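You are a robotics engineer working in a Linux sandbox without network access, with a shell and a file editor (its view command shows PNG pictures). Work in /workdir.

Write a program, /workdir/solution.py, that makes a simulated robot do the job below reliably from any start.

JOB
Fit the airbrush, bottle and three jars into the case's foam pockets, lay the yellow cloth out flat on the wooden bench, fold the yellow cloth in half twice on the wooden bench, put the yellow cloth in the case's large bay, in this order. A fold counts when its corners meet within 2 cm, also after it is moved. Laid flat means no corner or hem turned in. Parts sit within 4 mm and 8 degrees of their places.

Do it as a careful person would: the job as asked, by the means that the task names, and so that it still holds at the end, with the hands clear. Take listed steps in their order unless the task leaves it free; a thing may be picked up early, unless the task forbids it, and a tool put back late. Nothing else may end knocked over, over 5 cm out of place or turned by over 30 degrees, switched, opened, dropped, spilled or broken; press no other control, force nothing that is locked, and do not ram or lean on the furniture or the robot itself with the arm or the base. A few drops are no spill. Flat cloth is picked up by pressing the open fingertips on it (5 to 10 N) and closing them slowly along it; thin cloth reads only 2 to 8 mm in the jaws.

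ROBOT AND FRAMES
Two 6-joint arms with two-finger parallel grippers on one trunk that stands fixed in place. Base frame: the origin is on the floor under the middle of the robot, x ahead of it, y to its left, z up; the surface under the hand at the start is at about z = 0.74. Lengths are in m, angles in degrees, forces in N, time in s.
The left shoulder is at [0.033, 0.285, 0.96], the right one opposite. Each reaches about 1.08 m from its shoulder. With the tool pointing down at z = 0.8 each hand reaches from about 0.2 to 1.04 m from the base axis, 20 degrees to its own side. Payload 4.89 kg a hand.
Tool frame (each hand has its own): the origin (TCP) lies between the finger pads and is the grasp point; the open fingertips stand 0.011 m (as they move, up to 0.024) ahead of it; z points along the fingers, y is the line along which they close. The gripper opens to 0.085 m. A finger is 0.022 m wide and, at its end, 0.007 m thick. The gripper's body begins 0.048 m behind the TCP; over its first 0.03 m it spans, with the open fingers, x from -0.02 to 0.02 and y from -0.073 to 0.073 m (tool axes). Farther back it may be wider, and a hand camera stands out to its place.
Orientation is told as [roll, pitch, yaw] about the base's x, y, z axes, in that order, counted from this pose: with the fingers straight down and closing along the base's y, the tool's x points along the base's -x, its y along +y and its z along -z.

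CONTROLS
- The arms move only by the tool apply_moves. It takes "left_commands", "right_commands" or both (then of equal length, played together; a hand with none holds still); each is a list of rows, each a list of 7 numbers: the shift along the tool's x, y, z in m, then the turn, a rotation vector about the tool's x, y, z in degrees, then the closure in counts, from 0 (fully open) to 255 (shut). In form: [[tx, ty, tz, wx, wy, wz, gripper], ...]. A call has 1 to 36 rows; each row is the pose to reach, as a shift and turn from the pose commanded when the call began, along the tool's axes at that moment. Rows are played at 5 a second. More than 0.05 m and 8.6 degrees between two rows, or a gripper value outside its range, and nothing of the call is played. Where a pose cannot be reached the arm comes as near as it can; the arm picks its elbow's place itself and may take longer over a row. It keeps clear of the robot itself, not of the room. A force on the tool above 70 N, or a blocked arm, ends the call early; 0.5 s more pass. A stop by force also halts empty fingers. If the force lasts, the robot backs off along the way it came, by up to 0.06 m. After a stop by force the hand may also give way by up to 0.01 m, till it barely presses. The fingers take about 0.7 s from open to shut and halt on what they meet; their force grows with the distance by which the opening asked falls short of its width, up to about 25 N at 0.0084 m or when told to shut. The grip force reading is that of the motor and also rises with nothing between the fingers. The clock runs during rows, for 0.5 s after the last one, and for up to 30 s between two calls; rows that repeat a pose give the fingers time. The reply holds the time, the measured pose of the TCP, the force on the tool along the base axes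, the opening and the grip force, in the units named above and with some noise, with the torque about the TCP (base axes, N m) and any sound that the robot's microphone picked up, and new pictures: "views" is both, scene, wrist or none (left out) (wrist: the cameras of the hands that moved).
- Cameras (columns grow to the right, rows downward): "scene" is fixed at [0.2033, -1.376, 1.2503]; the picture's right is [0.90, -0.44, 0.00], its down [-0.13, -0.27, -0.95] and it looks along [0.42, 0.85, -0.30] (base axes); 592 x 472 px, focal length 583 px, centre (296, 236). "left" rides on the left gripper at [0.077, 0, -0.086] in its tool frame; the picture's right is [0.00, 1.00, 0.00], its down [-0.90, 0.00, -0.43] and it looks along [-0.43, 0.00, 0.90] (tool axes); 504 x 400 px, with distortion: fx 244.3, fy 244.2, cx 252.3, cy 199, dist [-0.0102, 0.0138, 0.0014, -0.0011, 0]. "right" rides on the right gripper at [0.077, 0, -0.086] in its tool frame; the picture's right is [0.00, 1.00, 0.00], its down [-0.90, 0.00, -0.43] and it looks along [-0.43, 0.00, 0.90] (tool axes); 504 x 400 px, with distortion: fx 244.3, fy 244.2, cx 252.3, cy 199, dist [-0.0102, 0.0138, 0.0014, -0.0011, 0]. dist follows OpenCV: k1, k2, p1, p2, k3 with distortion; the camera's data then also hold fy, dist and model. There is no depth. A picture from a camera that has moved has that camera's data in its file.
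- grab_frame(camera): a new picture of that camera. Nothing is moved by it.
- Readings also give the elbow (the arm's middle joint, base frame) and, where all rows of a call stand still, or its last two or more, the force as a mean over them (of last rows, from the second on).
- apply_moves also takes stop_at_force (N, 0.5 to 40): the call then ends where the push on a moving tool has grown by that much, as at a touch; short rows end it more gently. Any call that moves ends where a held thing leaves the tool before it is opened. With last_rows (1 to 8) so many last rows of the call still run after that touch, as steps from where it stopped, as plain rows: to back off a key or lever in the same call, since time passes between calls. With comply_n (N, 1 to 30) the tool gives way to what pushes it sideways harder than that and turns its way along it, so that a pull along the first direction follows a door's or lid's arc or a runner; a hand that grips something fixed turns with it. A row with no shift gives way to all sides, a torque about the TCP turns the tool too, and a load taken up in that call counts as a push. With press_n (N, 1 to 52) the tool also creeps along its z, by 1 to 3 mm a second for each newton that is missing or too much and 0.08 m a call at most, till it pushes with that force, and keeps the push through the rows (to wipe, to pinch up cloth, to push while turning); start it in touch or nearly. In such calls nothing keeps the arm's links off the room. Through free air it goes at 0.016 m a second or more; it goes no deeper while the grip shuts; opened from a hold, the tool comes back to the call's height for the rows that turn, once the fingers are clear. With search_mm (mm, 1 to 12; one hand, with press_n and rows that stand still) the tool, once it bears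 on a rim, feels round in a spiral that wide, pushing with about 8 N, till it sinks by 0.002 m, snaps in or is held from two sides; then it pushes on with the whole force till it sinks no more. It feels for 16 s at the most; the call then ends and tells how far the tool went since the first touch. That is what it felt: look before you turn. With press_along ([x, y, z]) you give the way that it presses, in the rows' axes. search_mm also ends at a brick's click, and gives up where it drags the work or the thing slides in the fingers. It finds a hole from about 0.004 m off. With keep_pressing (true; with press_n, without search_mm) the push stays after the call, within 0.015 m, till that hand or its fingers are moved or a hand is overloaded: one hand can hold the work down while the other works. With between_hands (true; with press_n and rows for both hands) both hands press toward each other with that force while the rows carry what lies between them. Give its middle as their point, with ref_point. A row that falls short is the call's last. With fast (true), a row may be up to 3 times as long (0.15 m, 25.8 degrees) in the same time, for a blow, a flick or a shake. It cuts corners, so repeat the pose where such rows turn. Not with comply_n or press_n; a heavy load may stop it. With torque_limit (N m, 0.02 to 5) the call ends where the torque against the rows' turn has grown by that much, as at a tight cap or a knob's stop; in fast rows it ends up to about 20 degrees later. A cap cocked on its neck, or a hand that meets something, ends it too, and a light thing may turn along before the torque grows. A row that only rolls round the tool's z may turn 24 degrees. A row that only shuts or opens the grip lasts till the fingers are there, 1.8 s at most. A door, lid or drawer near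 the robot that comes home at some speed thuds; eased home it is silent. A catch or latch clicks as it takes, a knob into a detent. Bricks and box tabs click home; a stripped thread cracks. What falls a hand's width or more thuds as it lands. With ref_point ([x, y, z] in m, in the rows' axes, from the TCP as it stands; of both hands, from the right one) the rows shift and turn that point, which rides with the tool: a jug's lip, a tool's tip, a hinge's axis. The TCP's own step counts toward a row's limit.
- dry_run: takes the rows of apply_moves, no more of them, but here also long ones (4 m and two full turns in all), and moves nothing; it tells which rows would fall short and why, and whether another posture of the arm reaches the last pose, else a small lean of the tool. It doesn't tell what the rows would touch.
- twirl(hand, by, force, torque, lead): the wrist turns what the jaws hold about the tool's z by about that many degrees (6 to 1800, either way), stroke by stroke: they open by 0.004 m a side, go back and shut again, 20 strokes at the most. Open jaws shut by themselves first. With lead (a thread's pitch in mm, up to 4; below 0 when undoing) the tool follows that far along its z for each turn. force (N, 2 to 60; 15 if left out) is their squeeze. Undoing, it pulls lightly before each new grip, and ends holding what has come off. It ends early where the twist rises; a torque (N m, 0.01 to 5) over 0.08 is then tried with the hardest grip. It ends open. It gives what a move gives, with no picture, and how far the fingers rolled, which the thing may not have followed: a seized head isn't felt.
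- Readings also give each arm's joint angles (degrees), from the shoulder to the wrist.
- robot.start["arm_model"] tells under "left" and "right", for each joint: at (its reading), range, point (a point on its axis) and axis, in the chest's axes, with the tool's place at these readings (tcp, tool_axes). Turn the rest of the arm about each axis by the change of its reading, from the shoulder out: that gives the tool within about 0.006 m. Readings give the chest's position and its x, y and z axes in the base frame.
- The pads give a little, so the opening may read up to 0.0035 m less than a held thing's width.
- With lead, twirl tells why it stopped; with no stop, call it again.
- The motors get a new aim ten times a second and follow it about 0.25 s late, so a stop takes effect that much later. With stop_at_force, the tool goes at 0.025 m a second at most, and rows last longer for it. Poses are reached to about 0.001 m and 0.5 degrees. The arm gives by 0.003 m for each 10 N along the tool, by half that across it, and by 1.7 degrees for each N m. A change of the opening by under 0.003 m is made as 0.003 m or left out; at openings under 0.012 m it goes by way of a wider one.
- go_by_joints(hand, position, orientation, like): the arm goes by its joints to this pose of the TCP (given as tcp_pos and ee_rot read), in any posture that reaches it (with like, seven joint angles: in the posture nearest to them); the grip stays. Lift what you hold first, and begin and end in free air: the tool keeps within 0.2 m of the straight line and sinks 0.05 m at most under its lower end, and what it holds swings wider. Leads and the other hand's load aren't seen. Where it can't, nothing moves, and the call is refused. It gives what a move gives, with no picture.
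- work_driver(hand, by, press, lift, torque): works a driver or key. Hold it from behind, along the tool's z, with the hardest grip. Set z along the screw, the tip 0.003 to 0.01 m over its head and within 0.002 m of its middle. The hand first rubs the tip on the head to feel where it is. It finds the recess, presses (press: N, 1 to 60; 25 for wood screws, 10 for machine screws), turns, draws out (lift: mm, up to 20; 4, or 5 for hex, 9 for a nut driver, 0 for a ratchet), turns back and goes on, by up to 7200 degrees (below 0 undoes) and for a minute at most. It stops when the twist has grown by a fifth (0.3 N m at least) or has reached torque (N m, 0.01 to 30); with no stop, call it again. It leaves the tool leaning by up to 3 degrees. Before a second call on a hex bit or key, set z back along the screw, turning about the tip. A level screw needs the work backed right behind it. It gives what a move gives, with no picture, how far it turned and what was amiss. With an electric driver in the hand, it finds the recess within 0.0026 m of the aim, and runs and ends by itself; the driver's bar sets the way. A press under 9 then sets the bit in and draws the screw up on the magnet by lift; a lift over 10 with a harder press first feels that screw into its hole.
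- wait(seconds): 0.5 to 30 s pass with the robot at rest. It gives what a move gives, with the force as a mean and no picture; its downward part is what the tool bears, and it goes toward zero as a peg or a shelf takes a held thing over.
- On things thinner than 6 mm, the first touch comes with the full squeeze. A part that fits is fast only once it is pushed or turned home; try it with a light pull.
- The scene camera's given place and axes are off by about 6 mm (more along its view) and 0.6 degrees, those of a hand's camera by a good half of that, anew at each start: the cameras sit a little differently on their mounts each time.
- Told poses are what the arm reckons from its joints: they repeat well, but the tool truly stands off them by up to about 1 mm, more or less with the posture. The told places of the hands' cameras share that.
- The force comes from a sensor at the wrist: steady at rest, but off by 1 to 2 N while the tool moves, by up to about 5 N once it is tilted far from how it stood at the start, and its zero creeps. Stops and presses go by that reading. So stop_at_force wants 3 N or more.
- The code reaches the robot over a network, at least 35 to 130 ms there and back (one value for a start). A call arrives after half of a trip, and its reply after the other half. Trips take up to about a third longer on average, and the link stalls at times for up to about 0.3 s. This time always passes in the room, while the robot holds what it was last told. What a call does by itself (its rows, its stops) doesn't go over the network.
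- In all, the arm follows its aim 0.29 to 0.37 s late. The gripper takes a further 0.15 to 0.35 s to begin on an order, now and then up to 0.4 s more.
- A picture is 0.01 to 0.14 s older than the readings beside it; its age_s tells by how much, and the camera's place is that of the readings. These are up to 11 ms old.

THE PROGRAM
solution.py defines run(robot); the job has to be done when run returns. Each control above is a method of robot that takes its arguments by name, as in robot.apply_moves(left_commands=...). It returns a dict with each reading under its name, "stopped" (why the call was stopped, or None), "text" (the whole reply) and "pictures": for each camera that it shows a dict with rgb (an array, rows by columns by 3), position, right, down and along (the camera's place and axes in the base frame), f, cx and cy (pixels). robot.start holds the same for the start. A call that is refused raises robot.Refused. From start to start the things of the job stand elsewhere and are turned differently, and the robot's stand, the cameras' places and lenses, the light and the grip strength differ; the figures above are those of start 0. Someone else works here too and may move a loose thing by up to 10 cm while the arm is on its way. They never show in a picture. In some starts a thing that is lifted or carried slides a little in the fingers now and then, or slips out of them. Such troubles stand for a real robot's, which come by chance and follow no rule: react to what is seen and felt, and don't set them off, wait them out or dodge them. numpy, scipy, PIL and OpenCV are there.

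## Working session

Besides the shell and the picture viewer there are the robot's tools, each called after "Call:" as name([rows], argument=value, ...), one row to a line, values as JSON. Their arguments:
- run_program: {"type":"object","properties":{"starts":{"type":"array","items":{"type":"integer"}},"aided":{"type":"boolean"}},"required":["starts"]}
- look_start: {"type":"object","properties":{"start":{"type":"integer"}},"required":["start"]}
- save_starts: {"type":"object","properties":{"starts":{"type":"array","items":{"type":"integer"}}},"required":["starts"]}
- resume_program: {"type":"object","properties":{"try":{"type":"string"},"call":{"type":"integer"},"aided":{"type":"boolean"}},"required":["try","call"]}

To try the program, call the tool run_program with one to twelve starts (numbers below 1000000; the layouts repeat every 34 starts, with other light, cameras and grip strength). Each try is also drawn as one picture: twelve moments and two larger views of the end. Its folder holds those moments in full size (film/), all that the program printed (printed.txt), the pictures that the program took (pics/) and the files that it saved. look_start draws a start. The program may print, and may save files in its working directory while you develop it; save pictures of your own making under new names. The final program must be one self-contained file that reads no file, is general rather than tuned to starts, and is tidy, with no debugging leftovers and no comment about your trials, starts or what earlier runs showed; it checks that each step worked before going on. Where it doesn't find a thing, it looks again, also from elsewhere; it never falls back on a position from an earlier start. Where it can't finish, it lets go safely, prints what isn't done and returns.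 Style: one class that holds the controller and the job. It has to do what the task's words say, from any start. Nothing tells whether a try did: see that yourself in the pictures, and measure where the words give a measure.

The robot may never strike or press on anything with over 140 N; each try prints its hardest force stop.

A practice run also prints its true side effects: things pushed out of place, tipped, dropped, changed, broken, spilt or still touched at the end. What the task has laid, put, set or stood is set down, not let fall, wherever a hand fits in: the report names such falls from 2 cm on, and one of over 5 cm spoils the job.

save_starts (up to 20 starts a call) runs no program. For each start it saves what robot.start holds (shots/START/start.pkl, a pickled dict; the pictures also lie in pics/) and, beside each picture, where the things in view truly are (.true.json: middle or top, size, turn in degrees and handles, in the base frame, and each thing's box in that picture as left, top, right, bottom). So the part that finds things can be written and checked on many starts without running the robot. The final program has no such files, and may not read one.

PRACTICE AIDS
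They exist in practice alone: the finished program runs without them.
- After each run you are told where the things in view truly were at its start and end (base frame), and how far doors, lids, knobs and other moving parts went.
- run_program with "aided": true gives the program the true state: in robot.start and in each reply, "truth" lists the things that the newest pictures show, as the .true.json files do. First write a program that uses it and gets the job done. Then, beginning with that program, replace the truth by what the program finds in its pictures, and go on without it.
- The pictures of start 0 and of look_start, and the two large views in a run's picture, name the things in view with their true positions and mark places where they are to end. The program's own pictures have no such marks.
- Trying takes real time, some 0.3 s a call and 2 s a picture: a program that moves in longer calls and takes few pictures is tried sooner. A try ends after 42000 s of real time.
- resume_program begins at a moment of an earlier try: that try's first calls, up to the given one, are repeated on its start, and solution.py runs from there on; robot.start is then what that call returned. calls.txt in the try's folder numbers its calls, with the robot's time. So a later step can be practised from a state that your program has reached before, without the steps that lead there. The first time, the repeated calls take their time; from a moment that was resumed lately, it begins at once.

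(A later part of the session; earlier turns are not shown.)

```bash
cd /workdir; cat src/09_shape.py src/40_look.py src/60_space.py src/70_air.py
```

```text
def yellowness(view):
    """How much of each pixel the yellow cloth fills, from 0 to 1."""
    mask, pale = yellow(view) & view.seen, 1 - np.exp(view.blue)
    if mask.sum() < 100:
        return np.zeros(mask.shape)
    return np.maximum(np.clip(pale / np.median(pale[mask]), 0, 1) * grown(mask, 2), ~grown(~mask, 2))


def cloth_shape(views, z, around, reach=0.33):
    """The cloth's outline on a level, near a place; None where the views don't show it.

    The rim's points are in order; those that border on what is hidden aren't sure."""
    grid = np.stack(np.mgrid[-reach:reach:SHAPE_STEP, -reach:reach:SHAPE_STEP, 0:1], axis=-1)[:, :, 0] + at_height(around, 0)
    level = from_above(views, yellowness, z, grid)
    found = patches(np.nan_to_num(level) > 0.5, 0.001 / SHAPE_STEP ** 2)
    if not found:
        return None
    mask = ndimage.binary_fill_holes(found[0])
    column, row = max(cv2.findContours(mask.astype(np.uint8), cv2.RETR_EXTERNAL, cv2.CHAIN_APPROX_NONE)[0], key=len)[:, 0].T
    hidden = grown(np.pad(np.isnan(level), 1, constant_values=True), 3)[1:-1, 1:-1]
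    rim = ndimage.gaussian_filter1d(grid[row, column], 0.8, axis=0, mode="wrap")
    return Record(rim=rim, sure=~hidden[row, column], inner=grid[mask], middle=grid[mask].mean(axis=0), area=mask.sum() * SHAPE_STEP ** 2,
                  shade=lambda points: np.log(from_above(views, lambda view: view.light, z, points)))


def tips(shape):
    """The outline's pointed places: each with its direction, its angle, and how straight its two sides are."""
    rim, count = shape.rim, len(shape.rim)
    near, far = (int(length / SHAPE_STEP / 1.1) for length in (0.008, 0.04))
    before, after = np.roll(rim, far, axis=0) - rim, np.roll(rim, -far, axis=0) - rim
    bulge = np.cross(before, after)[:, 2] * np.sign(np.cross(rim - shape.middle, before)[:, 2].sum())
    angle = np.degrees(np.arctan2(bulge, (before * after).sum(axis=1))) % 360 + 1e-6 * np.arange(count)
    found = []
    for k in np.flatnonzero((angle < 135) & (angle == ndimage.minimum_filter1d(angle, 2 * far + 1, mode="wrap")) & shape.sure):
        sides = [rim[(k + way * np.arange(near, far + near)) % count] for way in (-1, 1)]
        ways = [unit(side[-4:].mean(axis=0) - side[:4].mean(axis=0)) for side in sides]
        crooked = max(np.abs(np.cross(side - side.mean(axis=0), way)[:, 2]).max() for side, way in zip(sides, ways))
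        crossing = meet([side.mean(axis=0) for side in sides], ways)[0]
        blunt = float(np.linalg.norm(rim - crossing, axis=1).min())
        found.append(Record(p=crossing if blunt < 0.008 else rim[k], out=-unit(ways[0] + ways[1]), angle=degrees_between(*ways),
                            flaw=blunt + 2 * crooked))
    return found


def bounds(shape):
    """The rectangle that the outline follows best: its middle, axes and size, and how far the outline strays from it."""
    points = shape.rim[shape.sure]
    middle, size, yaw = cv2.minAreaRect((1000 * shape.rim[:, :2]).astype(np.float32))
    box = lambda x: box_at(x[:2], x[2], x[3:], 0)
    x = optimize.least_squares(lambda x: outside(box(x), points), [*np.divide(middle, 1000), yaw, *np.divide(size, 1000)],
                               loss="soft_l1", f_scale=0.001, x_scale=[1, 1, 300, 1, 1]).x
    axes, strays = turn(UP, x[2]), outside(box(x), points)
    corners = at_height(x, 0) + np.array([(1, 1, 0), (-1, 1, 0), (-1, -1, 0), (1, -1, 0)]) * [x[3], x[4], 0] / 2 @ axes.T
    return Record(middle=at_height(x, 0), axes=axes, size=x[3:] + SHAPE_STEP, corners=corners, excess=float(strays.max()), lack=float(-strays.min()),
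                  blunt=np.linalg.norm(points - corners[:, None], axis=2).min(axis=1))


def hanging_tip(views, rise):
    """The lowest corner of hanging cloth, from views all round in axes whose z points down; None where they don't show it.

    Gives its length, the place to take it so far above its tip, and the level direction in which it lies there."""
    masks = [(patches(yellow(view) & view.seen, 1500) or [None])[0] for view in views]
    if any(mask is None for mask in masks):
        return None
    sights = [rays(view, np.argwhere(mask)[:, ::-1]) for view, mask in zip(views, masks)]
    origins = np.array([view.origin for view in views])
    lowest = np.array([unit(d[d[:, 2] > d[:, 2].max() - 0.005].mean(axis=0)) for d in sights])
    misses = lambda p: np.linalg.norm(np.cross(p - origins, lowest), axis=1)
    groups = [list(group) for size in (2, 3, 4) for group in itertools.combinations(range(len(views)), size)]
    tip = min((meet(origins[group], lowest[group])[0] for group in groups), key=lambda p: np.minimum(misses(p), 0.009).sum() + 0.1 * misses(p).sum())
    across, middles, widths = [], [], []
    for origin, d in zip(origins, sights):
        ahead = unit((tip - origin) * [1, 1, 0])
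        points = origin + d * ((tip - origin) @ ahead / (d @ ahead))[:, None] - tip
        across.append(np.cross(UP, ahead))
        band = np.append(points[(np.abs(points[:, 2] + rise) < 0.002) & (np.abs(points @ across[-1]) < 0.06)] @ across[-1], 0)
        middles.append((band.max() + band.min()) / 2)
        widths.append(np.ptp(band))
    x, y, _ = np.transpose(across)
    _, even, odd = np.linalg.lstsq(np.c_[np.ones(len(x)), x * x - y * y, 2 * x * y], np.square(widths), rcond=None)[0]
    return Record(length=tip[2], grip=tip + np.linalg.lstsq(across, middles, rcond=None)[0] - rise * UP,
                  along=toward(heading([even, odd]) / 2), miss=float(np.sort(misses(tip))[-2]))


def roughness(tip):
    return tip.flaw + 2e-4 * abs(tip.angle - 90)


def sides(shape):
    """The outline's sides from corner to corner, each with how far it is from being one whole, flat hem."""
    found = []
    for a, b in itertools.combinations(tips(shape), 2):
        length, line = norm(a.p - b.p), unit(b.p - a.p)
        if 0.25 < length < 0.36 and 55 < degrees_between(a.out, b.out) < 125:
            inward = np.cross(UP, line) * np.sign(np.cross(UP, line) @ (shape.middle - a.p))
            along, inside = ((shape.rim - a.p) @ np.transpose([line, inward])).T
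            bow = np.abs(inside[(np.abs(along - length / 2) < length / 2 - 0.03) & (inside < 0.07)]).max(initial=0)
            band = a.p + np.moveaxis(np.mgrid[0.008:length - 0.008:0.003, 0.006:0.045:0.003], 0, -1) @ [line, inward]
            steps = np.abs(np.diff(ndimage.gaussian_filter(shape.shade(band), [2, 0.6]), axis=1))
            ruffle = np.nan_to_num(steps, nan=0.02).max(axis=1).mean()
            fault = (max(abs(length - 0.334) - 0.004, 0) + 0.3 * max(ruffle - 0.017, 0) + 0.3 * max(bow - 0.004, 0)
                     + sum(max(tip.flaw - 0.006, 0) + 4e-4 * max(abs(tip.angle - 90) - 4, 0) for tip in (a, b)))
            found.append(Record(ends=(a, b), middle=(a.p + b.p) / 2, inward=inward, length=length, fault=fault))
    return found


def halfway(shape, point, way):
    """The point midway between the two hems that a line through a point crosses."""
    near = shape.rim[np.abs((shape.rim - point) @ np.cross(UP, way)) < 0.012]
    offsets = (near - point) @ way
    return point + way * (np.median(offsets[offsets > 0]) + np.median(offsets[offsets < 0])) / 2


def neat(shape, folds, lays):
    """Whether the outline is that of the cloth lying flat, or folded so many times; less strictly after many lays."""
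    box, slack = bounds(shape), 1 + 0.15 * max(lays - 4, 0)
    wanted = CLOTH_SIDE * np.array([(1, 1), (0.5, 1), (0.5, 0.5)][folds])
    off = np.sort(box.size) - wanted
    if folds:
        return bool(off.max() < 0.016 * slack and off.min() > -0.03 * slack and max(box.excess, box.lack) < 0.018 * slack)
    return bool(off.max() < 0.015 and off.min() > -0.01 * slack and max(box.excess, box.lack) < 0.008 * slack and box.blunt.max() < 0.011 * slack)


def rim_of(corners):
    """Points round a level polygon."""
    corners = np.c_[corners, np.zeros(len(corners))]
    return np.vstack([corners, along_lines(np.stack([corners, np.roll(corners, -1, axis=0)], axis=1), 0.03)[0]])


def oblong(behind, length, width):
    return rim_of([(-behind, width / 2), (-behind, -width / 2), (length - behind, -width / 2), (length - behind, width / 2)])


def squared(pose, line):
    """A pose turned about the vertical, the shorter way, till its jaws close square to a line."""
    return pose[0], turn(UP, wrap(2 * (heading(line) - heading(pose[1][:, 0]))) / 2) @ pose[1]



def leaned(pose, opening, low, degrees):
    """A pose leaned about its fingertips, so that their side toward low comes down first."""
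    (p, R), reach = pose, finger_reach(opening) * UP
    axes = turn(np.cross(UP, low), degrees) @ R
    lowest = lambda axes: ((finger_points(opening) - reach) @ axes[2]).min()
    return p + (R - axes) @ reach + (lowest(R) - lowest(axes)) * UP, axes

    # ------------------------------------------------------------------ looking

    def look(self, camera):
        """A new view, with the camera's place corrected and the robot marked as hiding what is behind it."""
        self.rest()
        view = remounted(as_view(self.robot.grab_frame(camera=camera)["pictures"][camera]), self.mount[camera])
        round_one = np.vstack([RING[::3], 0.7 * (RING[::3] + UP), 0.7 * (RING[::3] - UP), UP, -UP])
        for hand in HANDS:
            p, R = self.pose(hand)
            hide(view, [p + body @ R.T for body in gripper_bodies(self.opening(hand))])
            balls = self.outline(hand, p, R, margin=-2.0)
            if hand != camera and balls is not None:
                hide(view, [ball[:3] + 1.15 * ball[3] * round_one for ball in balls[:-3]])
        return add_colours(view, self.wood[camera]) if camera in self.wood else view

    def sweep(self, stops, height):
        """Views from both hands' cameras; each stop gives how far ahead they stand and how far to the side each does."""
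        self.rise(HANDS)
        views = []
        for x, *sides in stops:
            self.travel({hand: (np.array([x, min(y, self.bench.left - 0.16), self.top + height]), tool()) for hand, y in zip(HANDS, sides)},
                        brisk=True, opening=FULL_OPENING)
            views += [self.look(hand) for hand in HANDS]
        return views

    def calibrate(self):
        """Finds how the hands' cameras sit on their mounts, and how they show the wood."""
        told = [in_tool_axes(as_view(self.robot.start["pictures"][hand]), self.pose(hand)) for hand in HANDS]
        views = self.sweep(SURVEY_STOPS[:0:-1], SURVEY_HEIGHT)
        for k, hand in enumerate(HANDS):
            self.mount[hand] = mount_error([told[k]] + [Record(**{**vars(told[k]), "rgb": view.rgb}) for view in views[k::2]])[0]
            self.wood[hand] = wood_colour(views[k::2], self.top)
        self.wood["scene"] = wood_colour([self.look("scene")], self.top)

    def survey(self):
        """Maps the bench and the larger things on it; gives the views."""
        views = self.sweep(SURVEY_STOPS, SURVEY_HEIGHT)
        self.bench = find_bench(views, self.top)
        grid = self.bench.grid
        wood = np.nan_to_num(from_above(views, lambda view: tinted(view, "wood"), self.top, grid)) > 0.55
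        self.bench.bare = MAP_STEP * ndimage.distance_transform_edt(np.pad(closed(wood, 1), 1))[1:-1, 1:-1]
        self.heap = find_heap(views, yellow, self.top, 0.075, grid)
        found = {"board": find_board(views, self.top, grid),
                 "shirt": find_heap(views, lambda view: tinted(view, "teal"), self.top, 0.07, grid)}
        self.boxes.update({name: box for name, box in found.items() if box})
        self.cloth_at = at_height(self.heap.middle, self.top) if self.heap else None
        guess = spot_case(views, self.top, grid)
        if guess is not None:
            self.note_case(views, guess, (6, 4, 2, 2))
        self.homes = {**{name: box.middle for name, box in self.boxes.items()}, **self.homes}
        return views

    def note_case(self, views, guess, *tries):
        """Measures the case's place, given a guess; False where the views don't show it there."""
        (x, y, yaw), share = max((fit_case(views, self.top, guess, reaches) for reaches in tries), key=lambda fit: fit[1])
        if share > CASE_SHARE:
            self.case = np.array([x, y, self.top]), turn(UP, yaw)
            self.boxes["case"] = box_at((x, y), yaw, CASE_SIZE, self.top + CASE_SIZE[2])
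        return share > CASE_SHARE

    def check_case(self, views, covering=()):
        """Measures the case anew in close views, leaving out what parts cover."""
        views = [Record(**{**vars(view), "seen": view.seen.copy()}) for view in views]
        for view in views:
            hide(view, [body for part in [*covering, *self.packed_parts()] for body in part_bodies(part)])
        return self.note_case(views, [*self.case[0][:2], heading(self.case[1][:, 0])], (3, 2, 2), (6, 3, 2), (12, 6, 3, 2))

    def over(self, point, height, aheads, unlike=()):
        """The idle hand that looks at a point best, and its poses for that, with the fingers so far beyond the point.

        The camera is kept off the sides from which it has looked already."""
        best = None
        for lean, hand, yaw in itertools.product((0, 14, 26), self.idle(), range(-180, 180, 30)):
            frame = at_height(point, self.top), turn(np.cross(UP, [0.3, 0, 0] - at_height(point, 0)), lean)
            poses = [placed(frame, ((height - self.top + 0.001 * lean) * UP + ahead * toward(yaw), tool(yaw=yaw))) for ahead in aheads]
            gap = min(min(self.room(hand, *pose), self.apart(self.others_parked({hand: pose}))) for pose in poses)
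            merit = (min(gap, 0.015) - 3e-4 * lean - 0.004 * norm(point - self.arms[hand].base)
                     - 1e-5 * degrees_between(poses[0][1][:, 0], self.pose(hand)[1][:, 0])
                     - 0.006 * sum(degrees_between(poses[0][1][:, 0], side) < 75 for side in unlike))
            if best is None or merit > best[0]:
                best = (merit, gap, hand, poses)
        if best[1] < 0:
            raise Trouble("a place is out of the cameras' reach")
        return best[2:]

    def close_up(self, point, height):
        hand, poses = self.over(point, height, (0.06, -0.04))
        self.come({hand: poses[0]}, FULL_OPENING)
        views = [self.look(hand)]
        self.move({hand: poses[1:]}, speed=0.12)
        return views + [self.look(hand)]

    def see_cloth(self, height=0.41, looks=3):
        """The cloth's outline, from as many views as it takes to show all of it."""
        views, sides = [], []
        for _ in range(looks):
            hand, (pose,) = self.over(self.cloth_at, self.top + height, (-0.01,), sides)
            self.come({hand: pose}, FULL_OPENING)
            views.append(self.look(hand))
            sides.append(pose[1][:, 0])
            shape = cloth_shape(views, self.ground(self.cloth_at, -0.004) + 0.002, self.cloth_at)
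            if shape is None or shape.sure.mean() < 0.1:
                self.cloth_at = None
                raise Trouble("the cloth isn't where it was")
            self.cloth_at = at_height(shape.middle, self.top)
            if shape.sure.all():
                break
        return shape

    # ------------------------------------------------------------------ room on the bench

    def free(self, points, lowest=0.0, edge=True):
        """Level distance of points from the bench's ends and from all that stands higher than so much on it."""
        x, y = points[..., 0], points[..., 1]
        gaps = [self.bench.far - x, self.bench.left - y, y - self.bench.right] + [x - self.bench.near] * edge
        return np.min(gaps + [outside(box, points) for box in self.boxes.values() if box.top > self.top + lowest], axis=0)

    def free_map(self, lowest=0.0, edge=True):
        """The same as free, as a function that is quick for very many points."""
        table = self.free(np.moveaxis(np.mgrid[0:1.3:0.003, -0.9:0.9:0.003], 0, -1), lowest, edge)
        return lambda points: table[tuple(np.moveaxis(np.clip(np.rint((points[..., :2] + [0, 0.9]) / 0.003), 0, np.array(table.shape) - 1).astype(int), -1, 0))]

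    def bench_grid(self, step):
        x, y = np.mgrid[max(self.bench.near, 0.3):1.0:step, -0.45:0.55:step]
        return np.column_stack([x.ravel(), y.ravel(), np.full(x.size, self.top)])

    def within_reach(self, hand, points, nearest=0.33, farthest=0.88):
        span = np.linalg.norm((points - self.arms[hand].base)[..., :2], axis=-1)
        return (span > nearest) & (span < farthest)

    def note_packed(self):
        self.boxes.update({index: part_box(self.place_of(index)) for index in self.packed})

    def push(self, name, away):
        """Slides the board or the case a little, square to its sides; the case is pushed from within its bay."""
        box = self.boxes[name]
        axes = turn(UP, box.yaw)
        side = int(np.argmax(np.abs(away @ axes)))
        way = axes[:, side] * np.sign(away @ axes[:, side])
        distance = min(MOST_PUSH - norm(box.middle - self.homes[name]), box.middle[1] - box.half @ np.abs(axes[1, :2]) - self.bench.right)
        if name == "case":
            wall = axes @ BAY_MIDDLE @ way + BAY_SIZE[side] / 2
        else:
            wall = -box.half[side]
        opening = 0.04 if name == "case" else 0.075
        for hand in sorted(HANDS, key=lambda hand: norm(box.middle - self.arms[hand].base)):
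            for grips in self.grip_choices({hand: (box.middle + (wall - 0.021) * way, np.cross(UP, way))}, opening, level=False):
                p, R = lifted(grips[hand], 0.0025)
                if distance > 0.008 and self.room(hand, p + (0.01 + distance) * way, R) > -0.02:
                    self.come({hand: (p + 0.03 * UP, R)}, opening)
                    self.go(hand, p, speed=0.025, stop_at_force=6)
                    start = self.pose(hand)[0]
                    self.shift([hand], (0.01 + distance) * way, speed=0.02, stop_at_force=25)
                    box.middle = box.middle + max((self.pose(hand)[0] - start) @ way - 0.01, 0) * way
                    self.shift([hand], -0.01 * way, speed=0.05)
                    self.rise([hand])
                    return

    def make_room(self):
        """Widens the space between the board and the case, where the cloth wouldn't lie free in it."""
        self.note_packed()
        grips = self.abreast(np.array([0.55, 0.0, self.top + 0.3]), CLOTH_SIDE - 2 * SIDE_IN)
        for name, other, wanted in (("board", "case", 0.025), ("case", "board", 0.015)):
            lay = self.plan_lay([(grips, 0), (grips, 180)], oblong(0.24, CLOTH_SIDE, CLOTH_SIDE), 0.27, slide=0.05, height=0.07)
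            if "board" in self.boxes and (lay is None or lay.gap < wanted):
                self.push(name, self.boxes[name].middle - self.boxes[other].middle)
                self.case = at_height(self.boxes["case"].middle, self.top), self.case[1]
                self.survey()
                self.note_packed()

    # ------------------------------------------------------------------ the cloth in the air

    def side_poses(self, hand, point, pitches):
        """Headings and axes in which a hand may come at a hanging point, the easiest first."""
        ahead = heading(point - self.arms[hand].base)
        for swing, pitch in itertools.product((0, 15, -15, 30, -30, 45, 60), pitches):
            course = ahead - self.side(hand) * swing
            yield toward(course), tool(0, pitch, course)

    def station(self, holder):
        """A place high over free bench to hang the cloth, and a pose from which the other hand sees it there."""
        hand = OTHER[holder]
        grid = self.bench_grid(0.02)
        grid = grid[self.within_reach(holder, grid, 0.36, 0.69) & self.within_reach(hand, grid, 0.55, 0.9)]
        merit = np.minimum(self.free(grid, 0.02), 0.14) + np.minimum(self.free(grid, 0.05, edge=False), 0.17) - 0.15 * np.abs(grid[:, 1] + 0.1 * self.side(hand))
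        for spot in grid[np.argsort(-merit)]:
            place = spot + HANG_HEIGHT * UP
            if self.room(holder, place, tool(yaw=-90 * self.side(holder)), margin=3.0) < 0:
                continue
            for course, R in self.side_poses(hand, place, (-62, -52)):
                p = spot + 0.22 * UP - 0.29 * course - R @ CAMERA_PLACE
                if self.room(hand, p, R) > 0.02:
                    return place, (p, R)
        raise Trouble("there is no room to hang the cloth up")

    def keep_hold(self, hands):
        if not all(self.opening(hand) > HOLDS_CLOTH for hand in hands):
            raise Trouble("the cloth has slipped out of the jaws")

    def find_tip(self, holder):
        """Hangs the cloth up and spins it before the other hand's camera; gives its lowest corner in the holder's axes."""
        hand = OTHER[holder]
        place, viewpoint = self.station(holder)
        spins = [tool(yaw=heading(place - self.arms[holder].base) - self.side(holder) * spin) for spin in (145, 100, 55, 10)]
        p, R = self.pose(hand)
        self.closure[hand] = 0
        self.move({holder: [self.pose(holder), (place, spins[0])], hand: [(p + [0, 0.05 * self.side(hand), 0], R), viewpoint]}, turn_speed=42)
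        self.cloth_at = at_height(place, self.top)
        self.rest(1.0)
        views = []
        for R in spins:
            self.go(holder, place, R, turn_speed=42)
            self.keep_hold([holder])
            views.append(in_tool_axes(self.look(hand), self.pose(holder)))
        tip = hanging_tip(views, 0.022)
        if tip is None or not 0.12 < tip.length < 0.5:
            raise Trouble("the hanging cloth isn't to be seen")
        return tip

    def take_tip(self, holder, tip):
        """The free hand comes at the hanging corner edge-on and takes it by its faces; False where it misses."""
        hand, p = OTHER[holder], self.pose(holder)[0]
        best = None
        for order, (course, axes) in enumerate(self.side_poses(hand, p, (-70, -60))):
            for way, height in itertools.product((tip.along, -tip.along), (0.14, 0.11, 0.17, 0.22)):
                yaw = heading(course) - heading(TOOL_DOWN @ way)
                place, spun = at_height(p, self.top + height + tip.grip[2]), tool(yaw=yaw)
                target = place + spun @ tip.grip
                before = target - 0.095 * course
                gap = min(self.room(holder, place, spun, margin=2.0), self.room(hand, target, axes), self.room(hand, before, axes, margin=6.0))
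                merit = min(gap, 0.02) - 2e-4 * order - 5e-5 * abs(wrap(yaw + 90 * self.side(holder))) - 0.1 * max(way @ tip.grip, 0)
                if best is None or merit > best[0]:
                    best = (merit, place, spun, target, before, axes)
        _, place, spun, target, before, axes = best
        self.move({holder: [(place, spun)], hand: [(before, axes)]}, turn_speed=40)
        self.rest(1.0)
        self.go(hand, target, axes, speed=0.12)
        self.jaws([hand], 0.0, rows=2)
        if self.opening(hand) > HOLDS_CLOTH:
            return True
        self.jaws([hand], FULL_OPENING)
        self.go(hand, before)
        return False

    def level_hands(self, low, goals):
        """Swings the hand that holds the lower end up round the other one, till both are at their goals."""
        high = OTHER[low]
        start = {hand: self.pose(hand) for hand in HANDS}
        first, last = start[low][0] - start[high][0], goals[low][0] - goals[high][0]
        ways = {hand: self.between(hand, start[hand], goals[hand])[0] for hand in HANDS}
        targets = {hand: [] for hand in HANDS}
        for t in (0.25, 0.5, 0.75, 1.0):
            p, R = ways[high](t)
            line = unit(unit(first) * np.cos(t * np.pi / 2) + unit(last) * np.sin(t * np.pi / 2))
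            targets[high].append((p, R))
            targets[low].append((p + line * (norm(first) + t * (norm(last) - norm(first)) - 0.02 * np.sin(t * np.pi)),
                                 ways[low](t)[1]))
        return self.move(targets, speed=0.2, turn_speed=42)

    def abreast(self, middle, span):
        """Both hands side by side and pointing down, their cameras outward."""
        return {hand: (middle + [0, self.side(hand) * span / 2, 0], tool(yaw=-90 * self.side(hand))) for hand in HANDS}

    def span(self):
        return norm(self.pose("left")[0] - self.pose("right")[0])

    def stretch(self):
        """Draws the cloth taut between the hands, gently."""
        for rows in (9, 8, 8, 8):
            self.keep_hold(HANDS)
            (p, R), span = self.pose("left"), self.span()
            self.play({"left": [(p, R)] * rows}, press_n=3, press_along=[float(v) for v in R.T @ unit(p - self.pose("right")[0])])
            if self.span() < span + 0.012:
                break
        self.keep_hold(HANDS)

    def find_diagonal(self, holder):
        """Passes the hanging cloth from hand to hand, by its lowest corner, till the hands hold two opposite corners."""
        by_corner = False
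        for _ in range(7):
            tip = self.find_tip(holder)
            if self.take_tip(holder, tip):
                self.level_hands(OTHER[holder], self.abreast(self.cloth_at + 0.38 * UP, max(self.span() - 0.025, 0.17)))
                if by_corner and tip.length > 0.38 and min(map(self.opening, HANDS)) > HOLDS_CLOTH:
                    return self.stretch()
                if self.opening(OTHER[holder]) > HOLDS_CLOTH:
                    self.jaws([holder], FULL_OPENING, rows=2)
                    holder, by_corner = OTHER[holder], True
        raise Trouble("the cloth's corners weren't found")
```

```bash
cd /workdir; cat src/dev.py; cat exp/c7.py; cat tools/t_tags.py
```

```text
import pickle, time, sys, os, json
LOG = open('dev.txt', 'w', buffering=1)
PK = open('log2.pkl', 'wb')
_print = print
def say(*a): _print(*a, file=LOG)
def print(*a, **k): say('PRINT', *a); _print(*a, **k)
np.set_printoptions(precision=4, suppress=True, linewidth=200)
mm = lambda v: np.round(1000 * np.asarray(v, float), 1)
class Tap:
    def __init__(s, robot, job): s.r, s.j, s.start, s.Refused, s.n = robot, job, robot.start, robot.Refused, 0; s.spent = {}
    def __getattr__(s, name):
        f = getattr(s.r, name)
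        def g(**k):
            s.n += 1; t = time.time()
            if t - s.j.t0 > s.j.limit: raise SystemError('real time is up')
            out = f(**k); s.spent[name] = s.spent.get(name, 0) + time.time() - t
            if name == 'grab_frame': s.j.frame = out
            return out
        return g
class Dev(Job):
    def __init__(s, robot):
        s.log = []; s.t0 = time.time(); s.limit = 1800
        super().__init__(Tap(robot, s))
        s.T = robot.start.get('truth')
    def look(s, camera, tag=''):
        v = super().look(camera)
        s.T = s.frame.get('truth', s.T)
        v.index = len(s.log); tag = tag or ' '.join(sys._getframe(k).f_code.co_name for k in (1, 2, 3) if sys._getframe(k).f_code.co_name[0] != '<')
        tag = tag.replace('look ', '')
        pic = {k: x for k, x in s.frame['pictures'][camera].items() if k != 'rgb'}
        e = dict(cam=camera, tag=tag, pic=pic, truth=s.frame.get('truth'), mount=s.mount[camera], wood=s.wood.get(camera), call=s.robot.n,
                 reading={k: x for k, x in s.reading.items() if k not in ('pictures', 'text', 'arm_model', 'truth')})
        s.log.append(tag); pickle.dump(e, PK); PK.flush()
        say('  look', v.index, camera, tag, 'call', s.robot.n)
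        return v
    def play(s, poses, closures=None, **o):
        lee = s.leeway(poses)
        ok = super().play(poses, closures, **o)
        r = s.reading
        say('   [%d %.0f/%.0f]' % (s.robot.n, r['clock'], time.time() - s.t0), ' | '.join(f"{h[0]} {r[h+'_tcp_pos']} {r[h+'_ee_rot']} w={r[h+'_gripper_width']} F={r[h+'_ft_force']}" + (f" T={r[h+'_torque']}" if 'press_n' in o else '') for h in poses), sys._getframe(1).f_code.co_name, sys._getframe(2).f_code.co_name, 'lee %.3f' % lee, (r['stopped'] or '')[:70],
              *[l[:200] for l in r['text'].split('\n') if 'out of reach' in l or 'sound' in l or 'heard' in l or 'search' in l])
        return ok
    def true(s, name):
        return [o for o in (s.T or []) if o['name'] == name]
    def versus(s, part):
        T = s.true({'jar': 'mixing jar', 'bottle': 'cleaner bottle', 'airbrush': 'airbrush'}[part.kind.name]); m = middle_of(part)
        txt = f'{part.kind.name} {getattr(part,"score",0):.2f} at {m.round(3)} tilt {degrees_between(part.R[:,2],UP):.0f}'
        if T:
            o = min(T, key=lambda o: norm(m - o['centre'])); txt += f' err {mm(m - o["centre"])} true tilt {o["tilt"]}'
        return txt
    def inspect(s, point):
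        f = super().inspect(point); say('INSPECT', point.round(3), [s.versus(p) for p in f]); return f
    def search_parts(s, n):
        super().search_parts(n); say('SEARCH', n, [s.versus(p) for p in s.parts])
    def note_case(s, views, guess, *tries):
        ok = super().note_case(views, guess, *tries); T = s.true('airbrush case')
        say('CASE', ok, *([s.case[0], heading(s.case[1][:, 0])] if ok else []), *([mm(s.case[0][:2] - T[0]['centre'][:2]), round(wrap(heading(s.case[1][:, 0]) - T[0]['yaw']), 1)] if T and ok else [])); return ok
    def take(s, part, grip):
        say('TAKE', s.versus(part), grip.hand, 'slant', grip.slant, 'gap %.3f' % grip.gap); super().take(part, grip); say('TOOK', s.opening(grip.hand))
    def lower(s, hand, pose):
        d = super().lower(hand, pose); say('LOWER', mm(d), s.force(hand)); return d
    def misfit(s, index, views):
        part = super().misfit(index, views); say('SITS', index, part and s.versus(part)); return part
    def stands_empty(s, index, views):
        e = super().stands_empty(index, views)
        if e: say('EMPTY', index)
        return e
    def corners(s):
        c = s.true('yellow cloth')
        return np.array(c[0]['own_corners']) if c and 'own_corners' in c[0] else None
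    def state(s):
        """true measures: sides, diagonals, pair gaps, spread"""
        C = s.corners()
        if C is None: return None
        d = lambda i, k: norm(C[i] - C[k]); sides = np.array([d(i, (i + 1) % 4) for i in range(4)]); diag = np.array([d(0, 2), d(1, 3)])
        pairs = min(sides[[0, 2]], sides[[1, 3]], key=max)
        return Record(C=C, sides=sides, diag=diag, pairs=pairs, spread=max(*sides, *diag), open=s.true('yellow cloth')[0].get('lies_open'))
    def tell(s, tag):
        t = s.state()
        if t: say('TRUE', tag, 'open', t.open, 'sides', mm(t.sides).round(), 'diag', mm(t.diag).round(), 'z', mm(t.C[:, 2] - .74).round())
    def near(s, hands):
        C = s.corners()
        if C is None: return ''
        out = []
        for h in hands:
            p, R = s.pose(h); k = int(np.linalg.norm(C - p, axis=1).argmin()); out.append(f'{h[0]} c{k} {mm((C[k] - p) @ R).round()} w={mm(s.opening(h))}')
        return ' | '.join(out)
    def see_cloth(s, *a, **k):
        sh = super().see_cloth(*a, **k); b = bounds(sh)
        say('SHAPE', len(s.log) - 1, 'area %.2f sure %.2f' % (sh.area / CLOTH_SIDE ** 2, sh.sure.mean()), 'size', mm(b.size), 'ex %.1f lack %.1f' % (1000 * b.excess, 1000 * b.lack), 'blunt', mm(b.blunt),
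            'tips', [(round(t.angle), round(1000 * t.flaw)) for t in tips(sh)])
        s.tell('seen'); return sh
    def find_tip(s, holder):
        t = super().find_tip(holder); C = s.corners(); p, R = s.pose(holder)
        say('TIP', holder, 'len %.3f miss %.3f' % (t.length, t.miss), 'grip', mm(t.grip).round(), 'along %.0f' % heading(t.along), *(['true', mm((C[C[:, 2].argmin()] - p) @ R).round(), s.near([holder])] if C is not None else [])); return t
    def take_tip(s, holder, tip):
        ok = super().take_tip(holder, tip); say('TOOKTIP', ok, [mm(s.opening(h)) for h in HANDS]); return ok
    def stretch(s):
        super().stretch(); say('STRETCH %.3f' % s.span())
    def pinch(s, grips, opening, force=8, drift=0.0):
        ok = super().pinch(grips, opening, force, drift); s.look(list(grips)[-1], 'pinched')
        say('PINCH', sys._getframe(1).f_code.co_name, ok, [(h[0], mm(g[0][:2]).round().tolist(), round(heading(g[1][:, 1]))) for h, g in grips.items()], s.near(grips)); return ok
    def drag(s, lay):
        say('DRAG', sys._getframe(1).f_code.co_name, list(lay.hold), 'end', lay.end[:2], 'out %.0f swing %.0f lean %d gap %.3f' % (lay.out, lay.swing, lay.lean, getattr(lay, 'gap', 0)))
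        s.why = sys._getframe(1).f_code.co_name; super().drag(lay)
        if s.why != 'open_out': s.look(list(lay.hold)[0], 'dragged'); s.tell('dragged')
    def carry_to(s, goals):
        ok = super().carry_to(goals)
        if sys._getframe(1).f_code.co_name == 'drag' and s.why in ('fold', 'stow'): s.look('scene', 'hanging'); s.tell('hanging')
        return ok
    def land(s, hands, back=0.0):
        super().land(hands, back); s.look(hands[0], 'landed')
    def smooth_out(s, out):
        say('SMOOTH outer_only', s.outer_only); super().smooth_out(out)
    def tug(s, shape, side):
        m = s.cloth_at; ok = super().tug(shape, side); say('TUG', ok, 'way %.0f led %.0f fault %.0f by %.0f' % (heading(-side.inward), heading(s.led), 1000 * side.fault, 1000 * norm(s.cloth_at - m))); return ok
    def spread(s, corners, shape, depth):
        say('SIDES', [(round(heading(-x.inward)), round(1000 * x.fault)) for x in s.best_sides(shape)], 'try', round(heading(corners['left'].p + corners['right'].p - 2 * shape.middle)))
        return super().spread(corners, shape, depth)
    def push(s, name, away):
        m = s.boxes[name].middle; super().push(name, away); say('PUSH', name, mm(s.boxes[name].middle - m))
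    def cloth(s, cam='scene', tag=''):
        s.look(cam, tag); c = s.true('yellow cloth')[0]
        say('CLOTH', tag, {k: c[k] for k in c if k not in ('name', 'box', 'corners')})
        return np.array(c['own_corners'])
    def save(s):
        say('TIME', round(time.time() - s.t0), {k: round(v) for k, v in s.robot.spent.items()}, 'cpu', round(time.process_time()), 'pictures', len(s.log))
        import resource; say('MEM', resource.getrusage(0).ru_maxrss // 1000)


def run(robot):
    j = Dev(robot)
    try:
        experiment(j)
    except Exception as e:
        import traceback; say(traceback.format_exc()); print('ERR', repr(e)[:120])
    finally:
        j.save()


import traceback
_neat = neat
def neat(shape, folds, lays):
    seen, t = _neat(shape, folds, lays), JOB.state()
    good = bool(t) and [np.abs(t.sides - .33).max() < .009 and np.abs(t.diag - .4667).max() < .016, t.pairs.max() < .025, t.spread < .04][folds]
    forced = bool(t) and [lays >= 8 and shape.area > .95 * .1089 and np.abs(t.sides - .33).max() < .02, t.pairs.max() < .04, t.spread < .05][folds]
    say('NEAT', folds, lays, 'seen', seen, 'true', good, 'forced' * bool(forced and not good))
    return seen or good or forced
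def experiment(j):
    global JOB; JOB = j; j.limit = 7000
    n = int(os.getcwd().split('start')[-1]); V = STARTS.index(n) if n in STARTS else 0
    count = Record(lay=0, fold=0, stow=0, probe=V >= 6, back=False)
    smooth, fold, stow, flatten, has = j.smooth_out, j.fold, j.stow, j.flatten, j.has_layers
    def my_smooth(out):
        j.outer_only = bool((V + count.lay) % 2); count.lay += 1; smooth(out)
    def my_flatten(shape, lays):
        front = [x for x in sides(shape) if x.inward @ j.led < -.8]
        if j.tugged and count.back and front and shape.area > .9 * .1089:
            count.back = False
            if j.tug(shape, front[0]): return
        flatten(shape, lays); count.back = j.tugged
    def my_fold(shape, spines):
        k = (V + count.fold + count.probe) % 3
        j.set_back = (0.006 if V % 3 == 1 else 0.002, 0.004)
        j.hem_in, j.hem_lean, j.fold_force = [(FOLD_IN, 0, 10), (0.009, 22, 8), (FOLD_IN, 0, 4)][k]
        if spines: say('FOLDVAR', k, 'probe' * count.probe)
        j.has_layers = lambda sp: has(sp) and not (sp and count.probe)
        out = fold(shape, spines)
        if spines:
            count.fold += not count.probe; count.probe = False
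        return out
    def my_stow(shape, spines):
        j.scoop_in, j.scoop_lean = [(.03, 5), (.042, 5), (.03, 0), (.022, 5)][(V + count.stow) % 4]; count.stow += 1
        say('STOWVAR', j.scoop_in, j.scoop_lean); j.spines = stow(shape, spines); return j.spines
    j.smooth_out, j.fold, j.stow, j.flatten = my_smooth, my_fold, my_stow, my_flatten
    j.calibrate()
    try: j.pack()
    except Trouble as t:
        print('pack failed', t); j.put_down()
        for k, part in enumerate(j.parts): j.boxes[f'part{k}'] = part_box(part)
    print('packed', round(j.reading['clock']), round(time.time() - j.t0))
    for k in range(4):
        try:
            if k == 0: j.make_room()
            j.put_cloth_away(); break
        except (SystemError, Trouble): raise
        except Exception: say(traceback.format_exc()); print('bug'); j.put_down()
    t = j.state(); print('stowed', round(j.reading['clock']), round(time.time() - j.t0), t and mm(t.spread))
    try: j.check_all()
    except Trouble as t: print('check', t)
    j.note_packed()
    for k in range(1, 3):
        if j.state().spread > .035 or time.time() - j.t0 > j.limit - 500: break
        j.stow(j.see_cloth(), j.spines); j.see_cloth(); print('again', mm(j.state().spread))
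STARTS = [16, 18, 19, 20, 21, 22, 23, 15, 46, 40, 47, 42]
"""t_tags.py run:start:from:to ... : crops of all looks in a range"""
exec(open('/workdir/tools/lib.py').read())
N=int(os.environ.get('N',6)); S=int(os.environ.get('S',310)); ims=[]; only=os.environ.get('TAG','')
import re
for a in sys.argv[1:]:
    run,s,f,t=a.split(':'); L=log(f'{run}_start{s}')
    for i in range(int(f),min(int(t)+1,len(L))):
        e=L[i]; tag=e['tag']
        if not re.search(only,tag): continue
        v=as_view(e['pic']); c=true(e,'yellow cloth')
        if e['cam']=='scene': sc=3.; im=crop(corners_on(e,sc),project(v,np.array(c[0]['centre']))*sc,S,S) if c else cv2.resize(bgr(v),(S,S))
        elif 'see_cloth' in tag or tag in('fold1','fold2','laid','set'): im=topview(e,c[0]['centre'],.2,.4/S)[:S,:S]
        else: im=cv2.resize(corners_on(e)[:,52:452],(S,S))
        im=np.ascontiguousarray(cv2.resize(im,(S,S))); cv2.putText(im,f'{s}:{i} {tag[:14]} {e["cam"][0]}',(2,12),0,.45,(0,0,255),1); ims.append(im)
ims+=[np.zeros_like(ims[0])]*(-len(ims)%N)
cv2.imwrite('/workdir/v/a.png',np.vstack([np.hstack(ims[k:k+N]) for k in range(0,len(ims),N)]))
```

```bash
cd /workdir; ls runs | tail -8; for r in runs/019_start46 runs/020_start46; do echo $r; cat $r/printed.txt | cut -c1-260; grep -E "look|REL" $r/dev.txt | cut -c1-200; done; rm -f v/a.png; N=4 S=400 python3 tools/t_tags.py 019:46:0:20
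```

```text
014_start46
014_start47
015_start20
016_start20
017_start46
018_start46
019_start46
020_start46
runs/019_start46
classic(j, ins=(.008, .125), force=10, then=dict(side='spine', flip=True))
w [4.3 6.7]
fold2 spread 18 [[5, -2, 7], [0, -2, 3], [0, 2, 1], [-6, 2, 18]] size [171. 169.]
w 3.6
stowed spread 51 [[4, 0, 5], [-2, 7, 6], [-26, -11, 5], [23, 3, 5]] size [176. 162.]
in bay True
real 310
  look 0 right pinched call 8
REL pinched w 6.7 [[40.0, 11.0, 8.0], [39.0, -295.0, 53.0], [36.0, -295.0, 55.0], [33.0, 13.0, 18.0]] spread 310
  look 1 right see_cloth see_cloth call 14
  look 2 right pinched call 22
REL scooped w 3.6 [[88.0, -113.0, 46.0], [86.0, -108.0, 50.0], [82.0, -108.0, 52.0], [83.0, -103.0, 35.0]] spread 18
  look 3 scene lifted call 25
REL lifted w 3.6 [[61.0, 24.0, 157.0], [58.0, 28.0, 159.0], [61.0, 43.0, 164.0], [78.0, 0.0, 134.0]] spread 55
  look 4 scene hanging call 29
  look 5 right dragged call 32
  look 6 right see_cloth see_cloth call 37
runs/020_start46
classic(j, d=.052, lean=2, force=10, then=dict(side='hem', d=.04, gap=.01, flip=True))
w [4.8 3.6]
fold2 spread 21 [[11, -2, 16], [-2, -1, 2], [-1, 3, 1], [-7, -1, 21]] size [168. 174.]
w 2.9
stowed spread 317 [[-129, -86, 7], [130, 87, 2], [129, 91, 1], [-129, -93, 5]] size [290. 159.]
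in bay False
real 346
  look 0 right pinched call 8
REL pinched w 3.6 [[15.0, 2.0, 13.0], [19.0, -270.0, 56.0], [14.0, -271.0, 58.0], [9.0, 1.0, 24.0]] spread 276
  look 1 right see_cloth see_cloth call 14
  look 2 right pinched call 22
REL scooped w 2.9 [[73.0, -24.0, 7.0], [76.0, -25.0, 44.0], [72.0, -25.0, 45.0], [79.0, -11.0, 15.0]] spread 38
  look 3 scene lifted call 25
REL lifted w 2.9 [[67.0, -34.0, 11.0], [78.0, -106.0, 270.0], [74.0, -108.0, 271.0], [74.0, -25.0, 21.0]] spread 270
  look 4 scene hanging call 29
  look 5 right dragged call 32
  look 6 right see_cloth see_cloth call 37
```

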